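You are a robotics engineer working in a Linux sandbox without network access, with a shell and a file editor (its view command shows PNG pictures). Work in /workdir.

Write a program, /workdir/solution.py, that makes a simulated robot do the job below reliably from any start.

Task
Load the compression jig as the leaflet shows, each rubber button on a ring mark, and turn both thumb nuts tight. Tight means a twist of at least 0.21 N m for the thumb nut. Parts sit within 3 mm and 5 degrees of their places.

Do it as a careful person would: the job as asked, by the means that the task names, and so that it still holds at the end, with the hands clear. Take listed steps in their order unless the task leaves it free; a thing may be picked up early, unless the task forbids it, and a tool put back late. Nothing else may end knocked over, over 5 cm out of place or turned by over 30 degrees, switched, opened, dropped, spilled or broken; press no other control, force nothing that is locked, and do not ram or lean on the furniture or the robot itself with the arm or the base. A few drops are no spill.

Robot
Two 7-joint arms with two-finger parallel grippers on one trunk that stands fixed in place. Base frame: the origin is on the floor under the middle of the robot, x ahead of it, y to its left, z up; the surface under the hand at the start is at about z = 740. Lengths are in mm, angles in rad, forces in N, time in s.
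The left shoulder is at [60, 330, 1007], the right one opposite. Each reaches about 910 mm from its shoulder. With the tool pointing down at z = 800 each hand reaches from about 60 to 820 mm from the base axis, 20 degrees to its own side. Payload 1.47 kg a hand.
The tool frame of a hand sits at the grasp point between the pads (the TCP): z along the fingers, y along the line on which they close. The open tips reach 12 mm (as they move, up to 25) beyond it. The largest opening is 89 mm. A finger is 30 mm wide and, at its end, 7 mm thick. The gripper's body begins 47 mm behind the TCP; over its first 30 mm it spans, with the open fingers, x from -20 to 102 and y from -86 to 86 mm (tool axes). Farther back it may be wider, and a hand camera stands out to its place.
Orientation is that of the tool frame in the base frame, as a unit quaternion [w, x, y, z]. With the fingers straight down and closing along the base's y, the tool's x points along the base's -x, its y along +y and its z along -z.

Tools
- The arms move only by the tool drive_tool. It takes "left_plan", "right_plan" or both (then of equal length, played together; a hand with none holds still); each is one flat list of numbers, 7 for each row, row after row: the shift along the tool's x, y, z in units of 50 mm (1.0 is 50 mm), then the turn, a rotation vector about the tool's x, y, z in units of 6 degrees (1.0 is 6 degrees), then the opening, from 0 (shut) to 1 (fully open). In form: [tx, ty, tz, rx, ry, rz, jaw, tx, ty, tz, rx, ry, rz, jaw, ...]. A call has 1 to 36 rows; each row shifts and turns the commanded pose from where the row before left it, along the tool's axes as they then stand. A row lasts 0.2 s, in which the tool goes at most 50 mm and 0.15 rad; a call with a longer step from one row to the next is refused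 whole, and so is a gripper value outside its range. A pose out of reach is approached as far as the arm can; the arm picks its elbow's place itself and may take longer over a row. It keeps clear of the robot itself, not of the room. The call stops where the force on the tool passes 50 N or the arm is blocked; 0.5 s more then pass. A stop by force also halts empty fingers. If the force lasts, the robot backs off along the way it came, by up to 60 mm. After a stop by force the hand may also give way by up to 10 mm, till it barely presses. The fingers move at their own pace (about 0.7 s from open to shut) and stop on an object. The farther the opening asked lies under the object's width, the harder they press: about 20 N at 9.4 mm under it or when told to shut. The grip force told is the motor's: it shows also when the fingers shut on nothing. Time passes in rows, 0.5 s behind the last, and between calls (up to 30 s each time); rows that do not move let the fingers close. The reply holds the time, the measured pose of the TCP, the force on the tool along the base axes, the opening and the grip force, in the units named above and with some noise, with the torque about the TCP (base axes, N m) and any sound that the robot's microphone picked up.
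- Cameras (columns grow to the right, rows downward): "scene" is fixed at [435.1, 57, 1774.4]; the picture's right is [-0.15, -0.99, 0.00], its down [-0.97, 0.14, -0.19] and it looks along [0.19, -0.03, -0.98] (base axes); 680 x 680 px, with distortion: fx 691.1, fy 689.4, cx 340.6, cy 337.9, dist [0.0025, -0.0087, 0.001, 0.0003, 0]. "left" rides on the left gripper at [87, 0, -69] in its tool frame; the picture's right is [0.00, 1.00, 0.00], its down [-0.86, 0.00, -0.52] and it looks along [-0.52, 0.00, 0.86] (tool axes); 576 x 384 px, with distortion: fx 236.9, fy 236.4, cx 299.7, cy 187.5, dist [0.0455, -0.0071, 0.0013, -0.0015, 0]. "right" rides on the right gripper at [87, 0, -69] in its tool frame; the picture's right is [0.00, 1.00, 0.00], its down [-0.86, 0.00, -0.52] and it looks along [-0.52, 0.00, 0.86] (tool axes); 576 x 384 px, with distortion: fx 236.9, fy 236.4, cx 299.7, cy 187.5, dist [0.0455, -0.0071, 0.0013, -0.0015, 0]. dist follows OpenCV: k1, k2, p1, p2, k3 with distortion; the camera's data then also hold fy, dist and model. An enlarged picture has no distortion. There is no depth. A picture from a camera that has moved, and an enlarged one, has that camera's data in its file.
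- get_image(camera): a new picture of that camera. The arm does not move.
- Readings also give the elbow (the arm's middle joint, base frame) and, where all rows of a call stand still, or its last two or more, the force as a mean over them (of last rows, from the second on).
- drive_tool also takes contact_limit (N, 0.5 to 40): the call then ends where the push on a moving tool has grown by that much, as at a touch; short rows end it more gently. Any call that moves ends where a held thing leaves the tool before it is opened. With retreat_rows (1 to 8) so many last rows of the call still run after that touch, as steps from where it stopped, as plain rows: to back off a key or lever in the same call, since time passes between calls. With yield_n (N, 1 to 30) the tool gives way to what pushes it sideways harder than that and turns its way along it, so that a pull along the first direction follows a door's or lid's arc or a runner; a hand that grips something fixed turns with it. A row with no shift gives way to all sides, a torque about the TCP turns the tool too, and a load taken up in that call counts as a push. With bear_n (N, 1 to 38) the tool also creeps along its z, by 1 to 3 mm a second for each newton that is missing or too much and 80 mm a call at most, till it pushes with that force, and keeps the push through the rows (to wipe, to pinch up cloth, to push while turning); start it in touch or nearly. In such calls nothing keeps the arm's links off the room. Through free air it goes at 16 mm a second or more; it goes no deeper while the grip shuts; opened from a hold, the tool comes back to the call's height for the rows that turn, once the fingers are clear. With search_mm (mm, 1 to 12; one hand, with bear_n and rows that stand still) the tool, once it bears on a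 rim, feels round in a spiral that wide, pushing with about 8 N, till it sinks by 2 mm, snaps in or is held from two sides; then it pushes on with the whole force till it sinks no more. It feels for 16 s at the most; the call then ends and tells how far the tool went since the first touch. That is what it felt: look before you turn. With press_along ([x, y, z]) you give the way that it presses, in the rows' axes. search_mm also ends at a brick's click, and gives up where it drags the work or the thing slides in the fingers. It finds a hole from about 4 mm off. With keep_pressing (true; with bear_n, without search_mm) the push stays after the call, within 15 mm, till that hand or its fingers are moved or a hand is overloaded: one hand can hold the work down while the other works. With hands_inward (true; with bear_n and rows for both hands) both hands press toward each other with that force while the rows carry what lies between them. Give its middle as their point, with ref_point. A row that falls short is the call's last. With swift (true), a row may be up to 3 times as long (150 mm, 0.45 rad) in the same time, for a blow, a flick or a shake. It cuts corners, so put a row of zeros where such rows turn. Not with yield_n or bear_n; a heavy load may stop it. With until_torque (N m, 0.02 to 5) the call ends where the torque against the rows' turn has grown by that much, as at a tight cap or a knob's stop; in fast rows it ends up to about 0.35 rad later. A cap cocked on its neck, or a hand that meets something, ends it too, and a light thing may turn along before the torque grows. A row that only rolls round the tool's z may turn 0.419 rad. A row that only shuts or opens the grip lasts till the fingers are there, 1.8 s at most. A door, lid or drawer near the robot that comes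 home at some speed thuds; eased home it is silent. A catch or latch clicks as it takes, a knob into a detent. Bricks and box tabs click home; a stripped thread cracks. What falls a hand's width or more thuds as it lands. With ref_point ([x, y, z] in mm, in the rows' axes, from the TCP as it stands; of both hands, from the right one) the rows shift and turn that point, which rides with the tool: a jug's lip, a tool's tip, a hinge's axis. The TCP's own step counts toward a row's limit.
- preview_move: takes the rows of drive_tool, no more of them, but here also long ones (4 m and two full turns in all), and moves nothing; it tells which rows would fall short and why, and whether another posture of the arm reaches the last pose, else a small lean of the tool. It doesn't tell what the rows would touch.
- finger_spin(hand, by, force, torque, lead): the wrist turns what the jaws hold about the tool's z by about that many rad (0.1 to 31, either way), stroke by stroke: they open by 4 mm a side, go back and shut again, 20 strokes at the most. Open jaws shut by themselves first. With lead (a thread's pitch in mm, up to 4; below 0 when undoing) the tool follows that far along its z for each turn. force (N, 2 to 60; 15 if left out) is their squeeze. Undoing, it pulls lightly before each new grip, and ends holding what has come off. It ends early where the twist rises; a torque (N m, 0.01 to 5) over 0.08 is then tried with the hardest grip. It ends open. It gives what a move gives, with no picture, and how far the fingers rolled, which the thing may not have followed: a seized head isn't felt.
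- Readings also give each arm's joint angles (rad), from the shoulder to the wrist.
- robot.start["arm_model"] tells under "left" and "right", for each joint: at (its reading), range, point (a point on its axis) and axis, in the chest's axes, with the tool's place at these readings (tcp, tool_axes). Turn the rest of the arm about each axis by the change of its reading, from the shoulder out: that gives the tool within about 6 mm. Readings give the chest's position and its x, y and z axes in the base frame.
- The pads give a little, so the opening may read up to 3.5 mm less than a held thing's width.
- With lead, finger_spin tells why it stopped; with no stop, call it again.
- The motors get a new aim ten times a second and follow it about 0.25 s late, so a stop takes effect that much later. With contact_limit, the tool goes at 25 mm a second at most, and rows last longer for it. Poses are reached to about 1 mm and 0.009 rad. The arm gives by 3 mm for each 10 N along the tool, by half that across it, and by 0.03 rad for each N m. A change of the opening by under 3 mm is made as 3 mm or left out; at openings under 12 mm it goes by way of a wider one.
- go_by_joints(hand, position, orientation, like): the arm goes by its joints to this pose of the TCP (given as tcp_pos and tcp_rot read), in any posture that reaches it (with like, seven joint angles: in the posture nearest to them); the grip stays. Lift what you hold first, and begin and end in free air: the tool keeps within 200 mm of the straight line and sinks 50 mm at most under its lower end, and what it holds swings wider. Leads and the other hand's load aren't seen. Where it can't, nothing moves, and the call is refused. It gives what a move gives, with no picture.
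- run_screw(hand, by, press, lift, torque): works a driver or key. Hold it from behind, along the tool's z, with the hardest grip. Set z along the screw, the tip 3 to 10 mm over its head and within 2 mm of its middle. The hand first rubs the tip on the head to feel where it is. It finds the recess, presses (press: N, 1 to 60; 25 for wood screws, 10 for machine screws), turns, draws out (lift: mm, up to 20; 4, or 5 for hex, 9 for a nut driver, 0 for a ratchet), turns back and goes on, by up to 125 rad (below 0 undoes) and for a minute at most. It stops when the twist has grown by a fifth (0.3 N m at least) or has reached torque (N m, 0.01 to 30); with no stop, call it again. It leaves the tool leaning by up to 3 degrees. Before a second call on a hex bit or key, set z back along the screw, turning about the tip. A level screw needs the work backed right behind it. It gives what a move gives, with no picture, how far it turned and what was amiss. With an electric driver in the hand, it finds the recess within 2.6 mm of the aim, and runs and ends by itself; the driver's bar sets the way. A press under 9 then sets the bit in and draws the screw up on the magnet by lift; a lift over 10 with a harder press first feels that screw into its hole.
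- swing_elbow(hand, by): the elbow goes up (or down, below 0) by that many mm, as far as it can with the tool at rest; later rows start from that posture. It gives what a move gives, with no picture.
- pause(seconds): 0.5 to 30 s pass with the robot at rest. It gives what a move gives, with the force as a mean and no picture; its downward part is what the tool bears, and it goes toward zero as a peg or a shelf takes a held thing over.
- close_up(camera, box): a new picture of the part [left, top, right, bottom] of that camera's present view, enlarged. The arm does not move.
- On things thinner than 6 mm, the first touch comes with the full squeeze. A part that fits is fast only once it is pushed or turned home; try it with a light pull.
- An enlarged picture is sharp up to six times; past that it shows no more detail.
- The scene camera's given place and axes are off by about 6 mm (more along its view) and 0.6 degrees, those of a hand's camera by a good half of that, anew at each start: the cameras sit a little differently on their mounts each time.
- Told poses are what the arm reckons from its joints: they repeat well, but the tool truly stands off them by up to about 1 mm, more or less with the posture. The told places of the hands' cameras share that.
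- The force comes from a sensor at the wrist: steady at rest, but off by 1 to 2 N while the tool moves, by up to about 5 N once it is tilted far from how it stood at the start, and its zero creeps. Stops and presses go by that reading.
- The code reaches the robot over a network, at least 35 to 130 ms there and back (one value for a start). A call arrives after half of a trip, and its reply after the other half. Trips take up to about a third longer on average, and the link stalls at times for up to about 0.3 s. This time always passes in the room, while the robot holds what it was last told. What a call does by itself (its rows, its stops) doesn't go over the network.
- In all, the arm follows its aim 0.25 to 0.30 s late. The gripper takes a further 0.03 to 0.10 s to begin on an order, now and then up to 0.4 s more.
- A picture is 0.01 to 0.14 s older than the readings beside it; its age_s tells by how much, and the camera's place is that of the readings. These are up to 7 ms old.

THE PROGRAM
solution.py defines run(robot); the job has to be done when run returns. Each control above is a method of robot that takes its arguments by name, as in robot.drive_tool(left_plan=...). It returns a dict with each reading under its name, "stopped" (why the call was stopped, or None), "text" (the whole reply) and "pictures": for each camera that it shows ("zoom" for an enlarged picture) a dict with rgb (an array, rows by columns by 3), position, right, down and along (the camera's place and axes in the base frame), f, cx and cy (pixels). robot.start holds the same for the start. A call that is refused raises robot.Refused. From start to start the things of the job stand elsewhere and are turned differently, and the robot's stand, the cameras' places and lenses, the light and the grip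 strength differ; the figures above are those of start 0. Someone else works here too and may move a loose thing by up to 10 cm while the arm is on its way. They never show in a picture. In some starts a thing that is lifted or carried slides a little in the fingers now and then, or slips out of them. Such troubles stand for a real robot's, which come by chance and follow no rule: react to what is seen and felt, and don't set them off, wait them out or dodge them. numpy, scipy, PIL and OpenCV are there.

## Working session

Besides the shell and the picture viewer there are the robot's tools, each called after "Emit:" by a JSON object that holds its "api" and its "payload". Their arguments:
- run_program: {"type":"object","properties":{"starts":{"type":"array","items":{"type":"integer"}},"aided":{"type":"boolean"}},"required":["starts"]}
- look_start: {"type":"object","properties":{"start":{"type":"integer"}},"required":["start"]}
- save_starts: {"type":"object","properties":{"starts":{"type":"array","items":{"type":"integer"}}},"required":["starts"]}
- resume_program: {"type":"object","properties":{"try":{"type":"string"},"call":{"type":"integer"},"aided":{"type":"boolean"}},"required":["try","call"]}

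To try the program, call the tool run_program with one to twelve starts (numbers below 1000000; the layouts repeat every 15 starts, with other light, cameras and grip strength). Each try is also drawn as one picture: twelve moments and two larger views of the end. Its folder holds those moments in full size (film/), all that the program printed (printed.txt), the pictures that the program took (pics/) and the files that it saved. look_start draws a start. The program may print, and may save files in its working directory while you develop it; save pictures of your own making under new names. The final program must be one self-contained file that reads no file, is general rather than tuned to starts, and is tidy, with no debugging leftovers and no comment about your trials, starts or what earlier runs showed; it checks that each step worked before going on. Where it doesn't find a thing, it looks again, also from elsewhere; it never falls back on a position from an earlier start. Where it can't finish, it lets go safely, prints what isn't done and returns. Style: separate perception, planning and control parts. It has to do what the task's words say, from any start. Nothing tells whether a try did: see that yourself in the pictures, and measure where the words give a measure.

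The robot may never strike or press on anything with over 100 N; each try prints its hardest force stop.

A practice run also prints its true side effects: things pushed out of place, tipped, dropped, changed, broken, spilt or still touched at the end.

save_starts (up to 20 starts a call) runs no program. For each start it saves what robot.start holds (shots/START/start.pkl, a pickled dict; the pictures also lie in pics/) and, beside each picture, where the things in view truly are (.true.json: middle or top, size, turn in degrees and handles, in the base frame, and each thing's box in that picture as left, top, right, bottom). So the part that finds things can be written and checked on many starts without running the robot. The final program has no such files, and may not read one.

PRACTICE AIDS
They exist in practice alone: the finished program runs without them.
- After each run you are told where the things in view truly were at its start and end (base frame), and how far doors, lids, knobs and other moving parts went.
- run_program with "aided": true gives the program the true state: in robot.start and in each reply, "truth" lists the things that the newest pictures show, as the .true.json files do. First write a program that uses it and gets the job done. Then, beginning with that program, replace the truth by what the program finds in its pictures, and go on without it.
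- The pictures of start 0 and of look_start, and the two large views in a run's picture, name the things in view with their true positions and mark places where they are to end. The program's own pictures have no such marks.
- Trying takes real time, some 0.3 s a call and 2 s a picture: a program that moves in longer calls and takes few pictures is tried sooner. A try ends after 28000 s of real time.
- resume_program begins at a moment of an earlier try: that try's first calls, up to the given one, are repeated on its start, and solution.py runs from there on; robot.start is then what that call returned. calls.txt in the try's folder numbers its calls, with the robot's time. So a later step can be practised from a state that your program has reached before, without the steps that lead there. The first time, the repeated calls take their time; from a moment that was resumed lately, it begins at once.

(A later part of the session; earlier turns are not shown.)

```bash
cd /workdir; wc -l src/*.py; cat src/a_head.py src/b_view.py
```

```text
  156 src/a_head.py
  244 src/b_view.py
  273 src/c_fit.py
  480 src/d_plan.py
  186 src/e_ctrl.py
  523 src/f_job.py
 1862 total
"""Load the compression jig as its leaflet shows and tighten both thumb nuts.

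The file has four parts: perception (pictures to poses), planning (poses to
postures and paths), control (postures to robot calls) and the job itself.
Lengths are in mm and forces in N; headings and leans are in degrees.
"""
from contextlib import suppress
from copy import copy
from dataclasses import dataclass, field, replace

import cv2
import numpy as np
from scipy import ndimage
from scipy.optimize import least_squares
from scipy.spatial.transform import Rotation

# ---------------------------------------------------------------------------
# The kit and the robot
# ---------------------------------------------------------------------------

LAYERS = ("black", "red", "green")      # the leaflet's order, from the base up
TABLE = 740.0
UP = np.array([0.0, 0.0, 1.0])


@dataclass(frozen=True)
class Shape:
    """Size of a round part; face and bore are the radii of its flat top."""
    radius: float
    height: float
    face: float
    bore: float = 0.0


BUTTON = Shape(14.5, 12.5, 14.3)
SHAPES = {"black": BUTTON, "red": BUTTON, "green": BUTTON,
          "spacer": Shape(12.0, 9.4, 11.4, 6.2),
          "nut": Shape(15.0, 17.0, 14.2, 5.25)}
KIT = {"black": 3, "red": 3, "green": 3, "spacer": 6, "nut": 2, "plate": 3}

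BASE_SIZE = (200.0, 76.0, 16.0)
PLATE_SIZE = (180.0, 46.0, 8.0)
LAYER_HEIGHT = BUTTON.height + PLATE_SIZE[2]
RACK_HEIGHT = 14.0
MARK_RADIUS = 16.2
MARKS = (-38.0, 0.0, 38.0)              # along the base or a plate
STUDS = (-72.0, 72.0)
STUD_RADIUS = 5.0
STUD_LENGTH = 73.5                      # above the base's top
PLATE_BORE = 6.0
SLIDE = 8.0                             # how far a part may slide down in the jaws unnoticed


def height_of(kind):
    return PLATE_SIZE[2] if kind == "plate" else SHAPES[kind].height


def width_of(kind):
    return PLATE_SIZE[1] if kind == "plate" else 2 * SHAPES[kind].radius


def tip_length(opening):
    """How far the fingers reach beyond the TCP; they swing on links."""
    return 25.1 - 56.0 + np.sqrt(56.0 ** 2 - ((opening - 17.0) / 2) ** 2)


def unit(degrees):
    """Level unit vector with this bearing."""
    angle = np.radians(degrees)
    return np.array([np.cos(angle), np.sin(angle), 0.0])


def bearing(vector):
    return float(np.degrees(np.arctan2(vector[1], vector[0])))


def wrap(degrees, period=360.0):
    return (degrees + period / 2) % period - period / 2


def apart(a, b):
    """Level distance between two points."""
    return float(np.hypot(a[0] - b[0], a[1] - b[1]))


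def at_height(point, z):
    return np.array([point[0], point[1], z], float)


def turn(vector):
    return Rotation.from_rotvec(vector).as_matrix()


def turn_vector(matrix):
    return Rotation.from_matrix(matrix).as_rotvec()


@dataclass(frozen=True, eq=False)
class Pose:
    """A place and the axes (as columns) of a frame."""
    p: np.ndarray
    R: np.ndarray = field(default_factory=lambda: np.eye(3))

    @staticmethod
    def level(point, yaw=0.0):
        return Pose(np.array(point, float), turn(UP * np.radians(yaw)))

    @property
    def yaw(self):
        return bearing(self.R[:, 0])

    @property
    def tilt(self):
        return float(np.degrees(np.arccos(np.clip(self.R[2, 2], -1, 1))))

    def __matmul__(self, other):
        return Pose(self.p + self.R @ other.p, self.R @ other.R)

    def inverse(self):
        return Pose(-self.R.T @ self.p, self.R.T)

    def shifted(self, shift):
        return Pose(self.p + shift, self.R)

    def turned(self, degrees):
        return Pose(self.p, turn(UP * np.radians(degrees)) @ self.R)

    def to_world(self, points):
        return self.p + np.asarray(points, float) @ self.R.T

    def to_local(self, points):
        return (np.asarray(points, float) - self.p) @ self.R

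    def along(self, distance, above=0.0):
        return self.to_world([distance, 0.0, above])


@dataclass(eq=False)
class Thing:
    """A part as it was last seen; its pose is the middle of its top face."""
    kind: str
    pose: Pose
    score: float = 1.0

    @property
    def p(self):
        return self.pose.p

    @property
    def floor(self):
        return self.p[2] - height_of(self.kind)

    def among(self, things, distance):
        return any(other.kind == self.kind and apart(other.p, self.p) < distance for other in things)


# ---------------------------------------------------------------------------
# Perception
# ---------------------------------------------------------------------------

class View:
    """A picture and its camera, corrected by the error of the camera's mount."""

    def __init__(self, picture, mount=np.zeros(6)):
        self.rgb = picture["rgb"].astype(np.float32)
        left, _, right = np.linalg.svd(np.array([picture[k] for k in ("right", "down", "along")], float).T)
        self.told = Pose(np.array(picture["position"], float), left @ right)
        self.focal = np.array([picture["f"], picture.get("fy", picture["f"])], float)
        self.centre = np.array([picture["cx"], picture["cy"]], float) - 0.5
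        self.dist = np.array(picture.get("dist", np.zeros(5)), float)
        self.mount = mount
        self.stand_at(self.told)

    def stand_at(self, told):
        self.told, self.camera = told, told @ Pose(self.mount[:3], turn(self.mount[3:]))
        return self

    def project(self, points):
        local = self.camera.to_local(points)
        depth = np.maximum(local[..., 2], 1e-3)
        x, y = np.clip(local[..., 0] / depth, -2, 2), np.clip(local[..., 1] / depth, -2, 2)
        k1, k2, p1, p2, k3 = self.dist
        r2 = x * x + y * y
        gain = 1 + r2 * (k1 + r2 * (k2 + r2 * k3))
        bent = (x * gain + 2 * p1 * x * y + p2 * (r2 + 2 * x * x),
                y * gain + 2 * p2 * x * y + p1 * (r2 + 2 * y * y))
        return np.stack(bent, -1) * self.focal + self.centre

    def sample(self, points):
        """Colours at a two-dimensional array of points; NaN where they are not in sight."""
        pixels = self.project(points).astype(np.float32)
        return cv2.remap(self.rgb, pixels[..., 0], pixels[..., 1], cv2.INTER_LINEAR,
                         borderValue=(np.nan,) * 3)

    def hide(self, solids):
        """Blank what these convex solids, given by their corners, cover."""
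        mask = np.zeros(self.rgb.shape[:2], np.uint8)
        for corners in solids:
            cv2.fillConvexPoly(mask, cv2.convexHull(np.round(self.project(corners)).astype(np.int32)), 1)
        self.rgb[mask > 0] = np.nan

    def lift(self, point, z):
        """The point at height z on the line of sight through a point."""
        ray = point - self.camera.p
        return self.camera.p + ray * (z - self.camera.p[2]) / ray[2]

    def pixel_size(self, point):
        return float(self.camera.to_local(point)[2] / self.focal[0])


class Mosaic(View):
    """Several enlarged pictures from one place, read as one."""

    def __init__(self, pictures, mount):
        super().__init__(pictures[0], mount)
        self.others = [View(picture, mount) for picture in pictures[1:]]

    def sample(self, points):
        colours = super().sample(points)
        for other in self.others:
            colours = np.where(np.isnan(colours), other.sample(points), colours)
        return colours


class Grid:
    """A level raster; rows run along x and columns along y."""

    def __init__(self, middle, half, step=1.0):
        self.middle, self.half, self.step = middle, half, step
        counts = np.round(np.broadcast_to(half, 2) / step).astype(int)
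        self.corner = np.array(middle[:2], float) - counts * step
        self.shape = tuple(2 * counts + 1)

    def points(self, z):
        x, y = (self.corner[k] + self.step * np.arange(self.shape[k]) for k in (0, 1))
        return np.stack(np.broadcast_arrays(x[:, None], y[None, :], z), -1)

    def point(self, cell, z):
        return at_height(self.corner + self.step * np.array(cell), z)

    def read(self, image, points):
        cells = np.round((np.asarray(points)[..., :2] - self.corner) / self.step).astype(int)
        cells = np.clip(cells, 0, np.array(self.shape) - 1)
        return image[cells[..., 0], cells[..., 1]]

    def offsets(self, radius):
        n = int(np.ceil(radius / self.step))
        return np.mgrid[-n:n + 1, -n:n + 1] * self.step

    def band_mean(self, image, inner, outer):
        """For each cell, the mean of the image over a band round it."""
        distance = np.hypot(*self.offsets(outer))
        kernel = ((distance >= inner) & (distance <= outer)).astype(np.float32)
        return cv2.filter2D(image.astype(np.float32), -1, kernel / kernel.sum())

    def circle_score(self, edges, radius):
        """For each cell, how well the edges run along a circle round it (1 at best)."""
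        dx, dy = self.offsets(radius + 2 * self.step)
        band = np.exp(-0.5 * ((np.hypot(dx, dy) - radius) / (0.6 * self.step)) ** 2)
        kernel = band / band.sum() * np.exp(2j * np.arctan2(dy, dx))
        return sum(cv2.filter2D(part(edges).astype(np.float32), -1, part(kernel).astype(np.float32))
                   for part in (np.real, np.imag))

    def peaks(self, score, least, spacing):
        """Cells where the score has a local peak, the best first."""
        size = 2 * int(spacing / self.step) + 1
        cells = np.argwhere((score >= least) & (score == ndimage.maximum_filter(score, size)))
        kept = []
        for cell in sorted(map(tuple, cells), key=lambda c: -score[c]):
            if all(apart(cell, other) * self.step > spacing for other in kept):
                kept.append(cell)
        return kept


def tone(rgb):
    """Brightness on a scale where a step's size does not depend on the exposure."""
    return np.log(np.maximum(rgb, 0) + 12.0)


def slopes(image, sigma):
    return [ndimage.gaussian_filter(image, (sigma, sigma, 0), order=order, truncate=2.5)
            for order in ((1, 0, 0), (0, 1, 0))]


def edge_field(rgb, sigma=0.8, faint=0.02):
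    """Edge directions as complex numbers of twice their angle, of length near 1 on any clear edge."""
    gx, gy = slopes(tone(rgb), sigma)
    doubled = ((gx + 1j * gy) ** 2).mean(-1)
    return np.nan_to_num(doubled) / np.nan_to_num((gx ** 2 + gy ** 2).mean(-1) + faint ** 2, nan=1.0)


def line_field(rgb, sigma=1.0, faint=0.01):
    """The same for thin dark lines."""
    grey = tone(rgb).mean(-1) - tone(np.nanmedian(rgb))
    xx, xy, yy = (ndimage.gaussian_filter(grey, sigma, order=order, truncate=3)
                  for order in ((2, 0), (1, 1), (0, 2)))
    doubled = np.nan_to_num(xx - yy + 2j * xy)
    return doubled / (abs(doubled) + faint) * (xx + yy > 0)


def bench_colour(view, middle, half=170.0):
    """The prevailing colour of the bench round a place."""
    colours = view.sample(Grid(middle, half, 4.0).points(TABLE)).reshape(-1, 3)
    colours = colours[np.isfinite(colours[:, 0])]
    if len(colours) < 20:
        return np.full(3, 128.0)
    grey = colours.mean(1)
    return np.maximum(np.median(colours[grey >= np.percentile(grey, 40)], axis=0), 1.0)


def colour_masks(rgb, white):
    """Where each coloured kind of part shows, given the bench's colour."""
    r, g, b = np.moveaxis(np.nan_to_num(rgb / white, nan=1.0), -1, 0)
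    green = (g > 1.3 * r) & (g > 1.08 * b)
    red = (r > 1.75 * g) & (b > 0.55 * g)
    brass = (b < 0.78 * g) & (r > 0.92 * g) & (r < 1.75 * g) & (r - b > 0.11)
    black = (np.maximum(np.maximum(r, g), b) < 0.40) & (np.ptp([r, g, b], axis=0) < 0.11) & ~(green | red)
    glare = np.nan_to_num(rgb[..., 0]) > 246
    return {"black": black, "red": red, "green": green, "nut": brass | glare & ~red}


def find_kind(view, grid, kind, floor, white, strictness=1.0):
    """Round parts of one kind that stand at the height floor, the clearest first."""
    shape = SHAPES[kind]
    top = floor + shape.height
    rgb = view.sample(grid.points(top))
    edges = edge_field(rgb)
    rim = np.maximum(grid.circle_score(edges, shape.radius - 0.3), 0)
    if kind == "spacer":
        score, least = np.sqrt(rim * np.maximum(grid.circle_score(edges, shape.bore), 0)), 0.6
    else:
        filled = grid.band_mean(colour_masks(rgb, white)[kind], shape.bore and shape.bore + 3, shape.radius - 1)
        score, least = filled ** 3 * np.sqrt(rim), 0.73
    return [Thing(kind, Pose(grid.point(cell, top)), float(score[cell]))
            for cell in grid.peaks(score, least * strictness, 18)]


def find_round_parts(view, grid, floor, white, strictness=1.0):
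    """Buttons, nuts and spacers that stand at the height floor."""
    found = []
    for kind in sorted(SHAPES, key=lambda kind: kind == "spacer"):
        found += [thing for thing in find_kind(view, grid, kind, floor, white, strictness)
                  if all(apart(thing.p, other.p) > 18 for other in found)]
    return found


def find_marked_bars(view, grid, z):
    """The base and the plates, by their rows of three ring marks at about the height z."""
    rgb = view.sample(grid.points(z))
    rings = grid.circle_score(line_field(rgb), MARK_RADIUS)
    holes = ndimage.maximum_filter(grid.circle_score(edge_field(rgb), PLATE_BORE), 5)
    marks = [grid.point(cell, z) for cell in grid.peaks(rings, 0.2, 15)]
    rows = []
    for i, first in enumerate(marks):
        for last in marks[:i]:
            pose = Pose.level((first + last) / 2, bearing(last - first) % 180)
            if abs(apart(first, last) - 2 * MARKS[2]) < 4:
                score = min(grid.read(rings, pose.along(mark)) for mark in MARKS)
                bored = min(grid.read(holes, pose.along(stud)) for stud in STUDS)
                rows.append(Thing("plate" if bored > 0.45 else "base", pose, float(score)))
    found = []
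    for row in sorted(rows, key=lambda thing: -thing.score):
        if row.score > 0.2 and all(apart(row.p, other.p) > 44 for other in found):
            found.append(row)
    return found


def bare_bench(rgb, white):
    """The bench's free surface: the largest smooth patch of its colour."""
    gx, gy = slopes(tone(rgb), 1.2)
    relative = cv2.blur(np.nan_to_num(rgb), (5, 5)) / white
    grey = relative.mean(-1)
    plain = (np.hypot(gx.mean(-1), gy.mean(-1)) < 0.022) & (np.ptp(relative, axis=-1) < 0.09 * grey)
    labels, count = ndimage.label(ndimage.binary_opening(plain & (grey > 0.6) & (grey < 1.25), iterations=3))
    sizes = np.bincount(labels.ravel(), minlength=2)[1:]
    return labels == 1 + sizes.argmax()


@dataclass
class Survey:
    """What one look at the bench shows."""
    grid: Grid
    bare: np.ndarray
    things: list


def survey_bench(view, grid):
    """The base, the plates and the round parts on the bench, the clearest first."""
    rgb = view.sample(grid.points(TABLE))
    white = bench_colour(view, grid.middle, grid.half)
    bare = bare_bench(rgb, white)
    open_ground = grid.band_mean(bare, 22, 44)
    parts = [part for part in find_round_parts(view, grid, TABLE, white) if grid.read(open_ground, part.p) > 0.12]
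    bars = find_marked_bars(view, grid, TABLE + RACK_HEIGHT + PLATE_SIZE[2] - 3)
    for bar in bars:
        z = TABLE + (BASE_SIZE[2] if bar.kind == "base" else RACK_HEIGHT + PLATE_SIZE[2])
        bar.pose = Pose(view.lift(bar.p, z), bar.pose.R)
    return Survey(grid, bare, sorted(parts + bars, key=lambda thing: -thing.score))
```

```bash
cd /workdir; cat src/c_fit.py
```

```text
@dataclass(frozen=True)
class Circle:
    """A circle on a part's top: a drawn "line", the "rim" of a face or a "bore" in it."""
    along: float
    radius: float
    look: str


MARK_CIRCLES = tuple(Circle(mark, MARK_RADIUS, "line") for mark in MARKS)
PLATE_CIRCLES = MARK_CIRCLES + tuple(Circle(stud, PLATE_BORE, "bore") for stud in STUDS)


def face_circles(kind):
    shape = SHAPES[kind]
    rim = (Circle(0.0, shape.face, "rim"),)
    return rim + (Circle(0.0, shape.bore, "bore"),) if shape.bore else rim


def arc(centre, radius, first=0.0, last=360.0, count=72):
    return np.asarray(centre, float) + radius * np.array([unit(a) for a in np.linspace(first, last, count)])


def summit(before, top, after):
    """Where a peak lies between three samples of it, from the middle one."""
    return 0.5 * (before - after) / min(before - 2 * top + after, -1e-9)


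def match_outline(view, middle, curves, reach, step, field_of=edge_field):
    """Slide curves (point lists round the level middle) to where the picture's edges follow them.

    Returns the middle's best place and the score there.
    """
    flat = [np.array([view.lift(point, middle[2]) for point in curve]) - middle for curve in curves]
    size = max(abs(curve[:, :2]).max() for curve in flat) + 4 * step
    half = int(np.ceil(size / step))
    kernel = np.zeros((2 * half + 1,) * 2, complex)
    for curve in flat:
        tangents = np.gradient(curve[:, 0] + 1j * curve[:, 1])
        cells = np.round(curve[:, :2] / step).astype(int) + half
        np.add.at(kernel, tuple(cells.T), -(tangents / abs(tangents)) ** 2 / sum(map(len, flat)))
    grid = Grid(middle, (half + int(reach / step)) * step, step)
    edges = field_of(view.sample(grid.points(middle[2])))
    score = sum(cv2.matchTemplate(part(edges).astype(np.float32), part(kernel).astype(np.float32), cv2.TM_CCORR)
                for part in (np.real, np.imag))
    score = ndimage.gaussian_filter(score, 0.8)
    cell = np.unravel_index(score.argmax(), score.shape)
    around = np.pad(score, 1, mode="edge")[cell[0]:cell[0] + 3, cell[1]:cell[1] + 3]
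    between = [summit(*around[:, 1]), summit(*around[1])]
    return grid.point(np.add(cell, between) + half, middle[2]), float(score[cell])


def trace_circle(view, pose, circle, span, count=60):
    """Lines of sight (camera axes) to a circle's points, and the share of it that is in sight."""
    pixel = view.pixel_size(pose.along(circle.along))
    step = pixel / 2
    offsets = np.arange(-span - 3 * pixel, span + 3 * pixel, step)
    offsets = offsets[::-1] if circle.look == "bore" else offsets
    spokes = arc(np.zeros(3), 1.0, 0, 360, 3 * count + 1)[:-1]
    points = pose.to_world([circle.along, 0, 0] + spokes[:, None] * (circle.radius + offsets)[:, None])
    profile = tone(view.sample(points)).reshape(count, 3, -1, 3).mean(1)
    if circle.look == "line":
        width = max(0.3, 0.8 * pixel) / step
        grey = profile.mean(-1) - profile.mean(-1)[:, len(offsets) // 2, None]
        response = ndimage.gaussian_filter1d(grey, width, axis=1, order=2, truncate=3) * width ** 2
    else:
        response = np.linalg.norm(ndimage.gaussian_filter1d(profile, 2.0, axis=1, order=1, truncate=3), axis=-1)
    inside = abs(offsets) <= span
    seen = np.isfinite(response[:, inside]).all(1)
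    if not seen.any():
        return np.zeros((0, 3)), 0.0
    noise = np.percentile(abs(response[seen][:, inside]), 20)
    rays = []
    for spoke in np.flatnonzero(seen):
        line = np.nan_to_num(response[spoke])
        least = max(0.025, 0.9 * line[inside].max()) if circle.look == "line" else \
            max(0.003, min(3.0 * noise, 0.9 * line[inside].max()), 0.15 * line[inside].max())
        tops = np.flatnonzero(inside[1:-1] & (line[1:-1] > least) & (line[1:-1] >= line[:-2]) & (line[1:-1] > line[2:]))
        if len(tops):
            part = summit(*line[tops[0]:tops[0] + 3])
            row = points[3 * spoke + 1, tops[0] + 1:tops[0] + 3]
            rays.append(view.camera.to_local(row[0] + part * (row[1] - row[0])))
    return np.reshape(rays, (-1, 3)), float(seen.mean())


def circle_misses(camera, pose, circle, rays):
    """How far outside the circle each line of sight meets its plane."""
    eye = pose.to_local(camera.p)
    rays = rays @ camera.R.T @ pose.R
    hits = eye - rays * (eye[2] / rays[:, 2:])
    return np.hypot(hits[:, 0] - circle.along, hits[:, 1]) - circle.radius


def fit_circles(view, guess, circles, freedom, spans=(1.5, 0.7)):
    """Refine a pose by its circles; freedom is the spread along its x, y, z and of the turns about them.

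    Returns the pose and the share of the circles' length that agrees with it.
    """
    spread = np.concatenate([freedom[:3], np.radians(freedom[3:])])
    scale = max(0.08, 0.3 * view.pixel_size(guess.p))

    def posed(x):
        change = x * spread
        return guess @ Pose(change[:3], turn(change[3:]))

    def misses(x):
        return np.concatenate([circle_misses(view.camera, posed(x), circle, rays) for circle, rays in traced])

    def cost(x):
        scaled = misses(x) / scale
        return np.concatenate([0.5 * np.sign(scaled) * np.sqrt(np.log1p(scaled ** 2)), x])

    x = np.zeros(6)
    for span in spans:
        traced = [(circle, trace_circle(view, posed(x), circle, max(span, 5 * scale))[0]) for circle in circles]
        if sum(len(rays) for _, rays in traced) < 12:
            return guess, 0.0
        x = least_squares(cost, x, diff_step=1e-4, max_nfev=40).x
    return posed(x), float((abs(misses(x)) < 2.5 * scale).sum() / (60 * len(circles)))


def locate_marks(view, guess, reach, turns=(0.0,), freedom=(3, 3, 3, 0, 0, 3), circles=MARK_CIRCLES):
    """The pose of the base's or a plate's top from its ring marks, sought round a guess."""
    step = max(0.35, 0.8 * view.pixel_size(guess.p))
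    tries = []
    for angle in turns:
        pose = guess.turned(angle)
        curves = [pose.to_world(arc([circle.along, 0, 0], circle.radius, count=120))
                  for circle in circles if circle.look == "line"]
        middle, score = match_outline(view, pose.p, curves, reach, step, line_field)
        tries.append((score, Pose(middle, pose.R)))
    best = max(tries, key=lambda entry: entry[0])[1]
    return fit_circles(view, best, circles, np.array(freedom, float), (2.2, 1.2, 0.7))


def locate_plate(view, guess):
    """The pose of a loose plate, which may lie higher or lower than guessed, or slant."""
    tries = []
    for height, pitch in ((guess.p[2] - TABLE, 0), (22, 0), (8, 0), (15, 5), (15, -5), (30, 0),
                          (26, 4), (26, -4), (20, 9), (20, -9)):
        pose = Pose(at_height(guess.p, TABLE + height), Pose.level(guess.p, guess.yaw).R @ turn([0, np.radians(pitch), 0]))
        tries.append(locate_marks(view, pose, 18, (-4, 0, 4), (3, 3, 2, 1, 2, 3), PLATE_CIRCLES))
        if tries[-1][1] > 0.6:
            break
    return max(tries, key=lambda entry: entry[1])


def locate_stud(view, guess, shank, reach=2.5):
    """The middle of a stud's end, by its chamfer and by the sides of this length of its shank."""
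    away = bearing(guess - view.camera.p)
    curves = [arc(guess, STUD_RADIUS - 1.04), arc(guess - UP, STUD_RADIUS - 0.04)]
    curves += [guess + STUD_RADIUS * unit(away + side) - UP * np.linspace(1, shank, 24)[:, None] for side in (-90, 90)]
    step = max(0.08, view.pixel_size(guess))
    return match_outline(view, guess, curves, reach, step, lambda rgb: edge_field(rgb, 1.0, 0.012))


def jig_outline(jig, level):
    """The base's edges, the ends of its top plate and the ends of its studs."""
    def edge(start, end):
        return jig.to_world(np.linspace(start, end, int(np.linalg.norm(np.subtract(end, start)) / 0.7)))

    x, y = BASE_SIZE[0] / 2 - 0.8, BASE_SIZE[1] / 2 - 0.3
    curves = [edge((-x, side * y, 0), (x, side * y, 0)) for side in (-1, 1)]
    x, y = (PLATE_SIZE[0] / 2, PLATE_SIZE[1] / 2) if level else (x, y)
    z = level * LAYER_HEIGHT
    curves += [edge((side * x, -y, z), (side * x, y, z)) for side in (-1, 1)]
    return curves + [arc(jig.along(stud, STUD_LENGTH - 0.5), STUD_RADIUS - 0.2, count=45) for stud in STUDS]


def locate_jig(view, guess, level, reach=12.0, swing=5.0):
    """The base's pose, seen from above, and how clearly its outline shows. Bare stud ends make it exact."""
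    step = 1.5 * max(0.4, view.pixel_size(guess.p))
    tries = []
    for angle in np.arange(-swing, swing + 0.1):
        pose = guess.turned(angle)
        middle, score = match_outline(view, pose.p, jig_outline(pose, level), reach, step)
        tries.append((Pose(middle, pose.R), score))
    jig, score = max(tries, key=lambda entry: entry[1])
    (right, right_score), (left, left_score) = (locate_stud(view, jig.along(stud, STUD_LENGTH), 10, 5) for stud in STUDS)
    if min(right_score, left_score) > 0.3 and abs(apart(right, left) - 2 * STUDS[1]) < 3.0:
        jig = Pose.level(at_height((right + left) / 2, jig.p[2]), bearing(left - right))
    return jig, score


def locate_round_part(view, kind, guess, reach, freedom):
    """The pose of a round part's top face, sought round a guess, and how clearly its outline shows."""
    shape = SHAPES[kind]
    away = bearing(guess.p - view.camera.p)
    curves = [guess.to_world(arc(np.zeros(3), circle.radius)) for circle in face_circles(kind)]
    if not shape.bore:
        curves.append(arc(guess.p - guess.R[:, 2] * shape.height, shape.radius, away + 100, away + 260, 32))
    middle, score = match_outline(view, guess.p, curves, reach, max(0.25, 0.8 * view.pixel_size(guess.p)))
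    return fit_circles(view, Pose(middle, guess.R), face_circles(kind), np.array(freedom, float))[0], score


def locate_held_part(view, load, ahead):
    """The same for a round part in the jaws. It may have slid down there, which looks like a shift ahead."""
    pose, score = locate_round_part(view, load.kind, load.pose, 8, (4, 4, 0, 0, 0, 0))
    ray = pose.p - view.camera.p
    sunk = ((pose.p - load.p) @ ahead) * ray[2] / (ray @ ahead)
    top = view.lift(pose.p, load.p[2] - (min(sunk, SLIDE) if sunk > 1.5 else 0.0))
    return Pose(top - 0.5 * ((top - load.p) @ ahead) * ahead, pose.R), score


def spacer_score(view, top):
    """How clearly a spacer shows that sits on a stud with its top's middle here."""
    shape = SHAPES["spacer"]
    return match_outline(view, top, [arc(top, shape.radius - 0.2)], 3.0, 0.8 * view.pixel_size(top))[1]


def nut_shows(view, foot, white):
    """Whether a nut sits on the stud that comes out of the top plate here."""
    found = find_kind(view, Grid(foot, 40, 0.7), "nut", foot[2] + 4, white, 0.75)
    return any(apart(nut.p, foot) < 10 for nut in found)


def pad_edges(opening):
    """Two straight edges of each finger's pad in the tool's frame: one across its tip and one up its back."""
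    tip, gap = tip_length(opening) - 1.75, opening / 2 - 0.5
    return [np.array([(x, side * gap, z) for x, z in ends]) for side in (-1, 1)
            for ends in (((5, tip), (-11, tip)), ((-13.65, tip - 6), (-13.65, tip - 34)))]


def trace_pad(view, edge, span):
    """Lines of sight (camera axes) to where the dark finger ends, along one edge of its pad."""
    points = np.linspace(*edge, 14)[:, None] - np.arange(-span, span, 0.15)[:, None] * [0, np.sign(edge[0, 1]), 0]
    rises = np.nan_to_num(ndimage.gaussian_filter1d(view.sample(points).mean(-1), 2.5, axis=1, order=1))
    tops = rises[:, 1:-1].argmax(1) + 1
    return view.camera.to_local([row[top] + summit(*rise[top - 1:top + 2]) * (row[1] - row[0])
                                 for row, rise, top in zip(points, rises, tops)])


def edge_misses(camera, edge, rays):
    """How far each line of sight passes from a straight edge."""
    normals = np.cross(rays @ camera.R.T, edge[1] - edge[0])
    return normals @ (edge[0] - camera.p) / np.linalg.norm(normals, axis=1)


def calibrate_mount(sightings, opening):
    """The error of a hand camera's mount, from views of its own fingers and of the base's marks.

    Each sighting is (view, the tool's pose, the base's pose).
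    Returns the error, the base's pose and the misfit.
    """
    marks = [(view, circle, trace_circle(view, base, circle, 1.0)[0])
             for view, _, base in sightings for circle in MARK_CIRCLES]
    first, tool, start = sightings[0]
    fingers = copy(first).stand_at(tool.inverse() @ first.told)
    fingers.rgb = np.max([view.rgb for view, _, _ in sightings], axis=0)    # only the fingers stay dark in all
    spread = np.array([5, 5, 6, 0.007, 0.007, 0.007, 50, 50, 0.7, 20])

    def unpack(x):
        x = x * spread
        return x[:6], Pose.level(at_height(start.p, TABLE + BASE_SIZE[2]) + x[6:9], start.yaw + x[9])

    def misses(x):
        mount, base = unpack(x)
        lens = Pose(mount[:3], turn(mount[3:]))
        return (np.concatenate([circle_misses(view.told @ lens, base, circle, rays) for view, circle, rays in marks]),
                np.concatenate([edge_misses(fingers.told @ lens, edge, rays) for edge, rays in pads]))

    def cost(x):
        of_marks, of_pads = misses(x)
        softened = np.sign(of_pads) * np.sqrt(2 * np.hypot(1, of_pads / 0.15) - 2)
        return np.concatenate([0.25 * of_marks, 0.7 * softened, x])

    x = np.zeros(10)
    for span in (16.0, 5.0, 2.0):
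        fingers.mount = unpack(x)[0]
        pads = [(edge, trace_pad(fingers.stand_at(fingers.told), edge, span)) for edge in pad_edges(opening)]
        x = least_squares(cost, x).x
    return (*unpack(x), max(float(np.median(abs(miss))) for miss in misses(x)))
```

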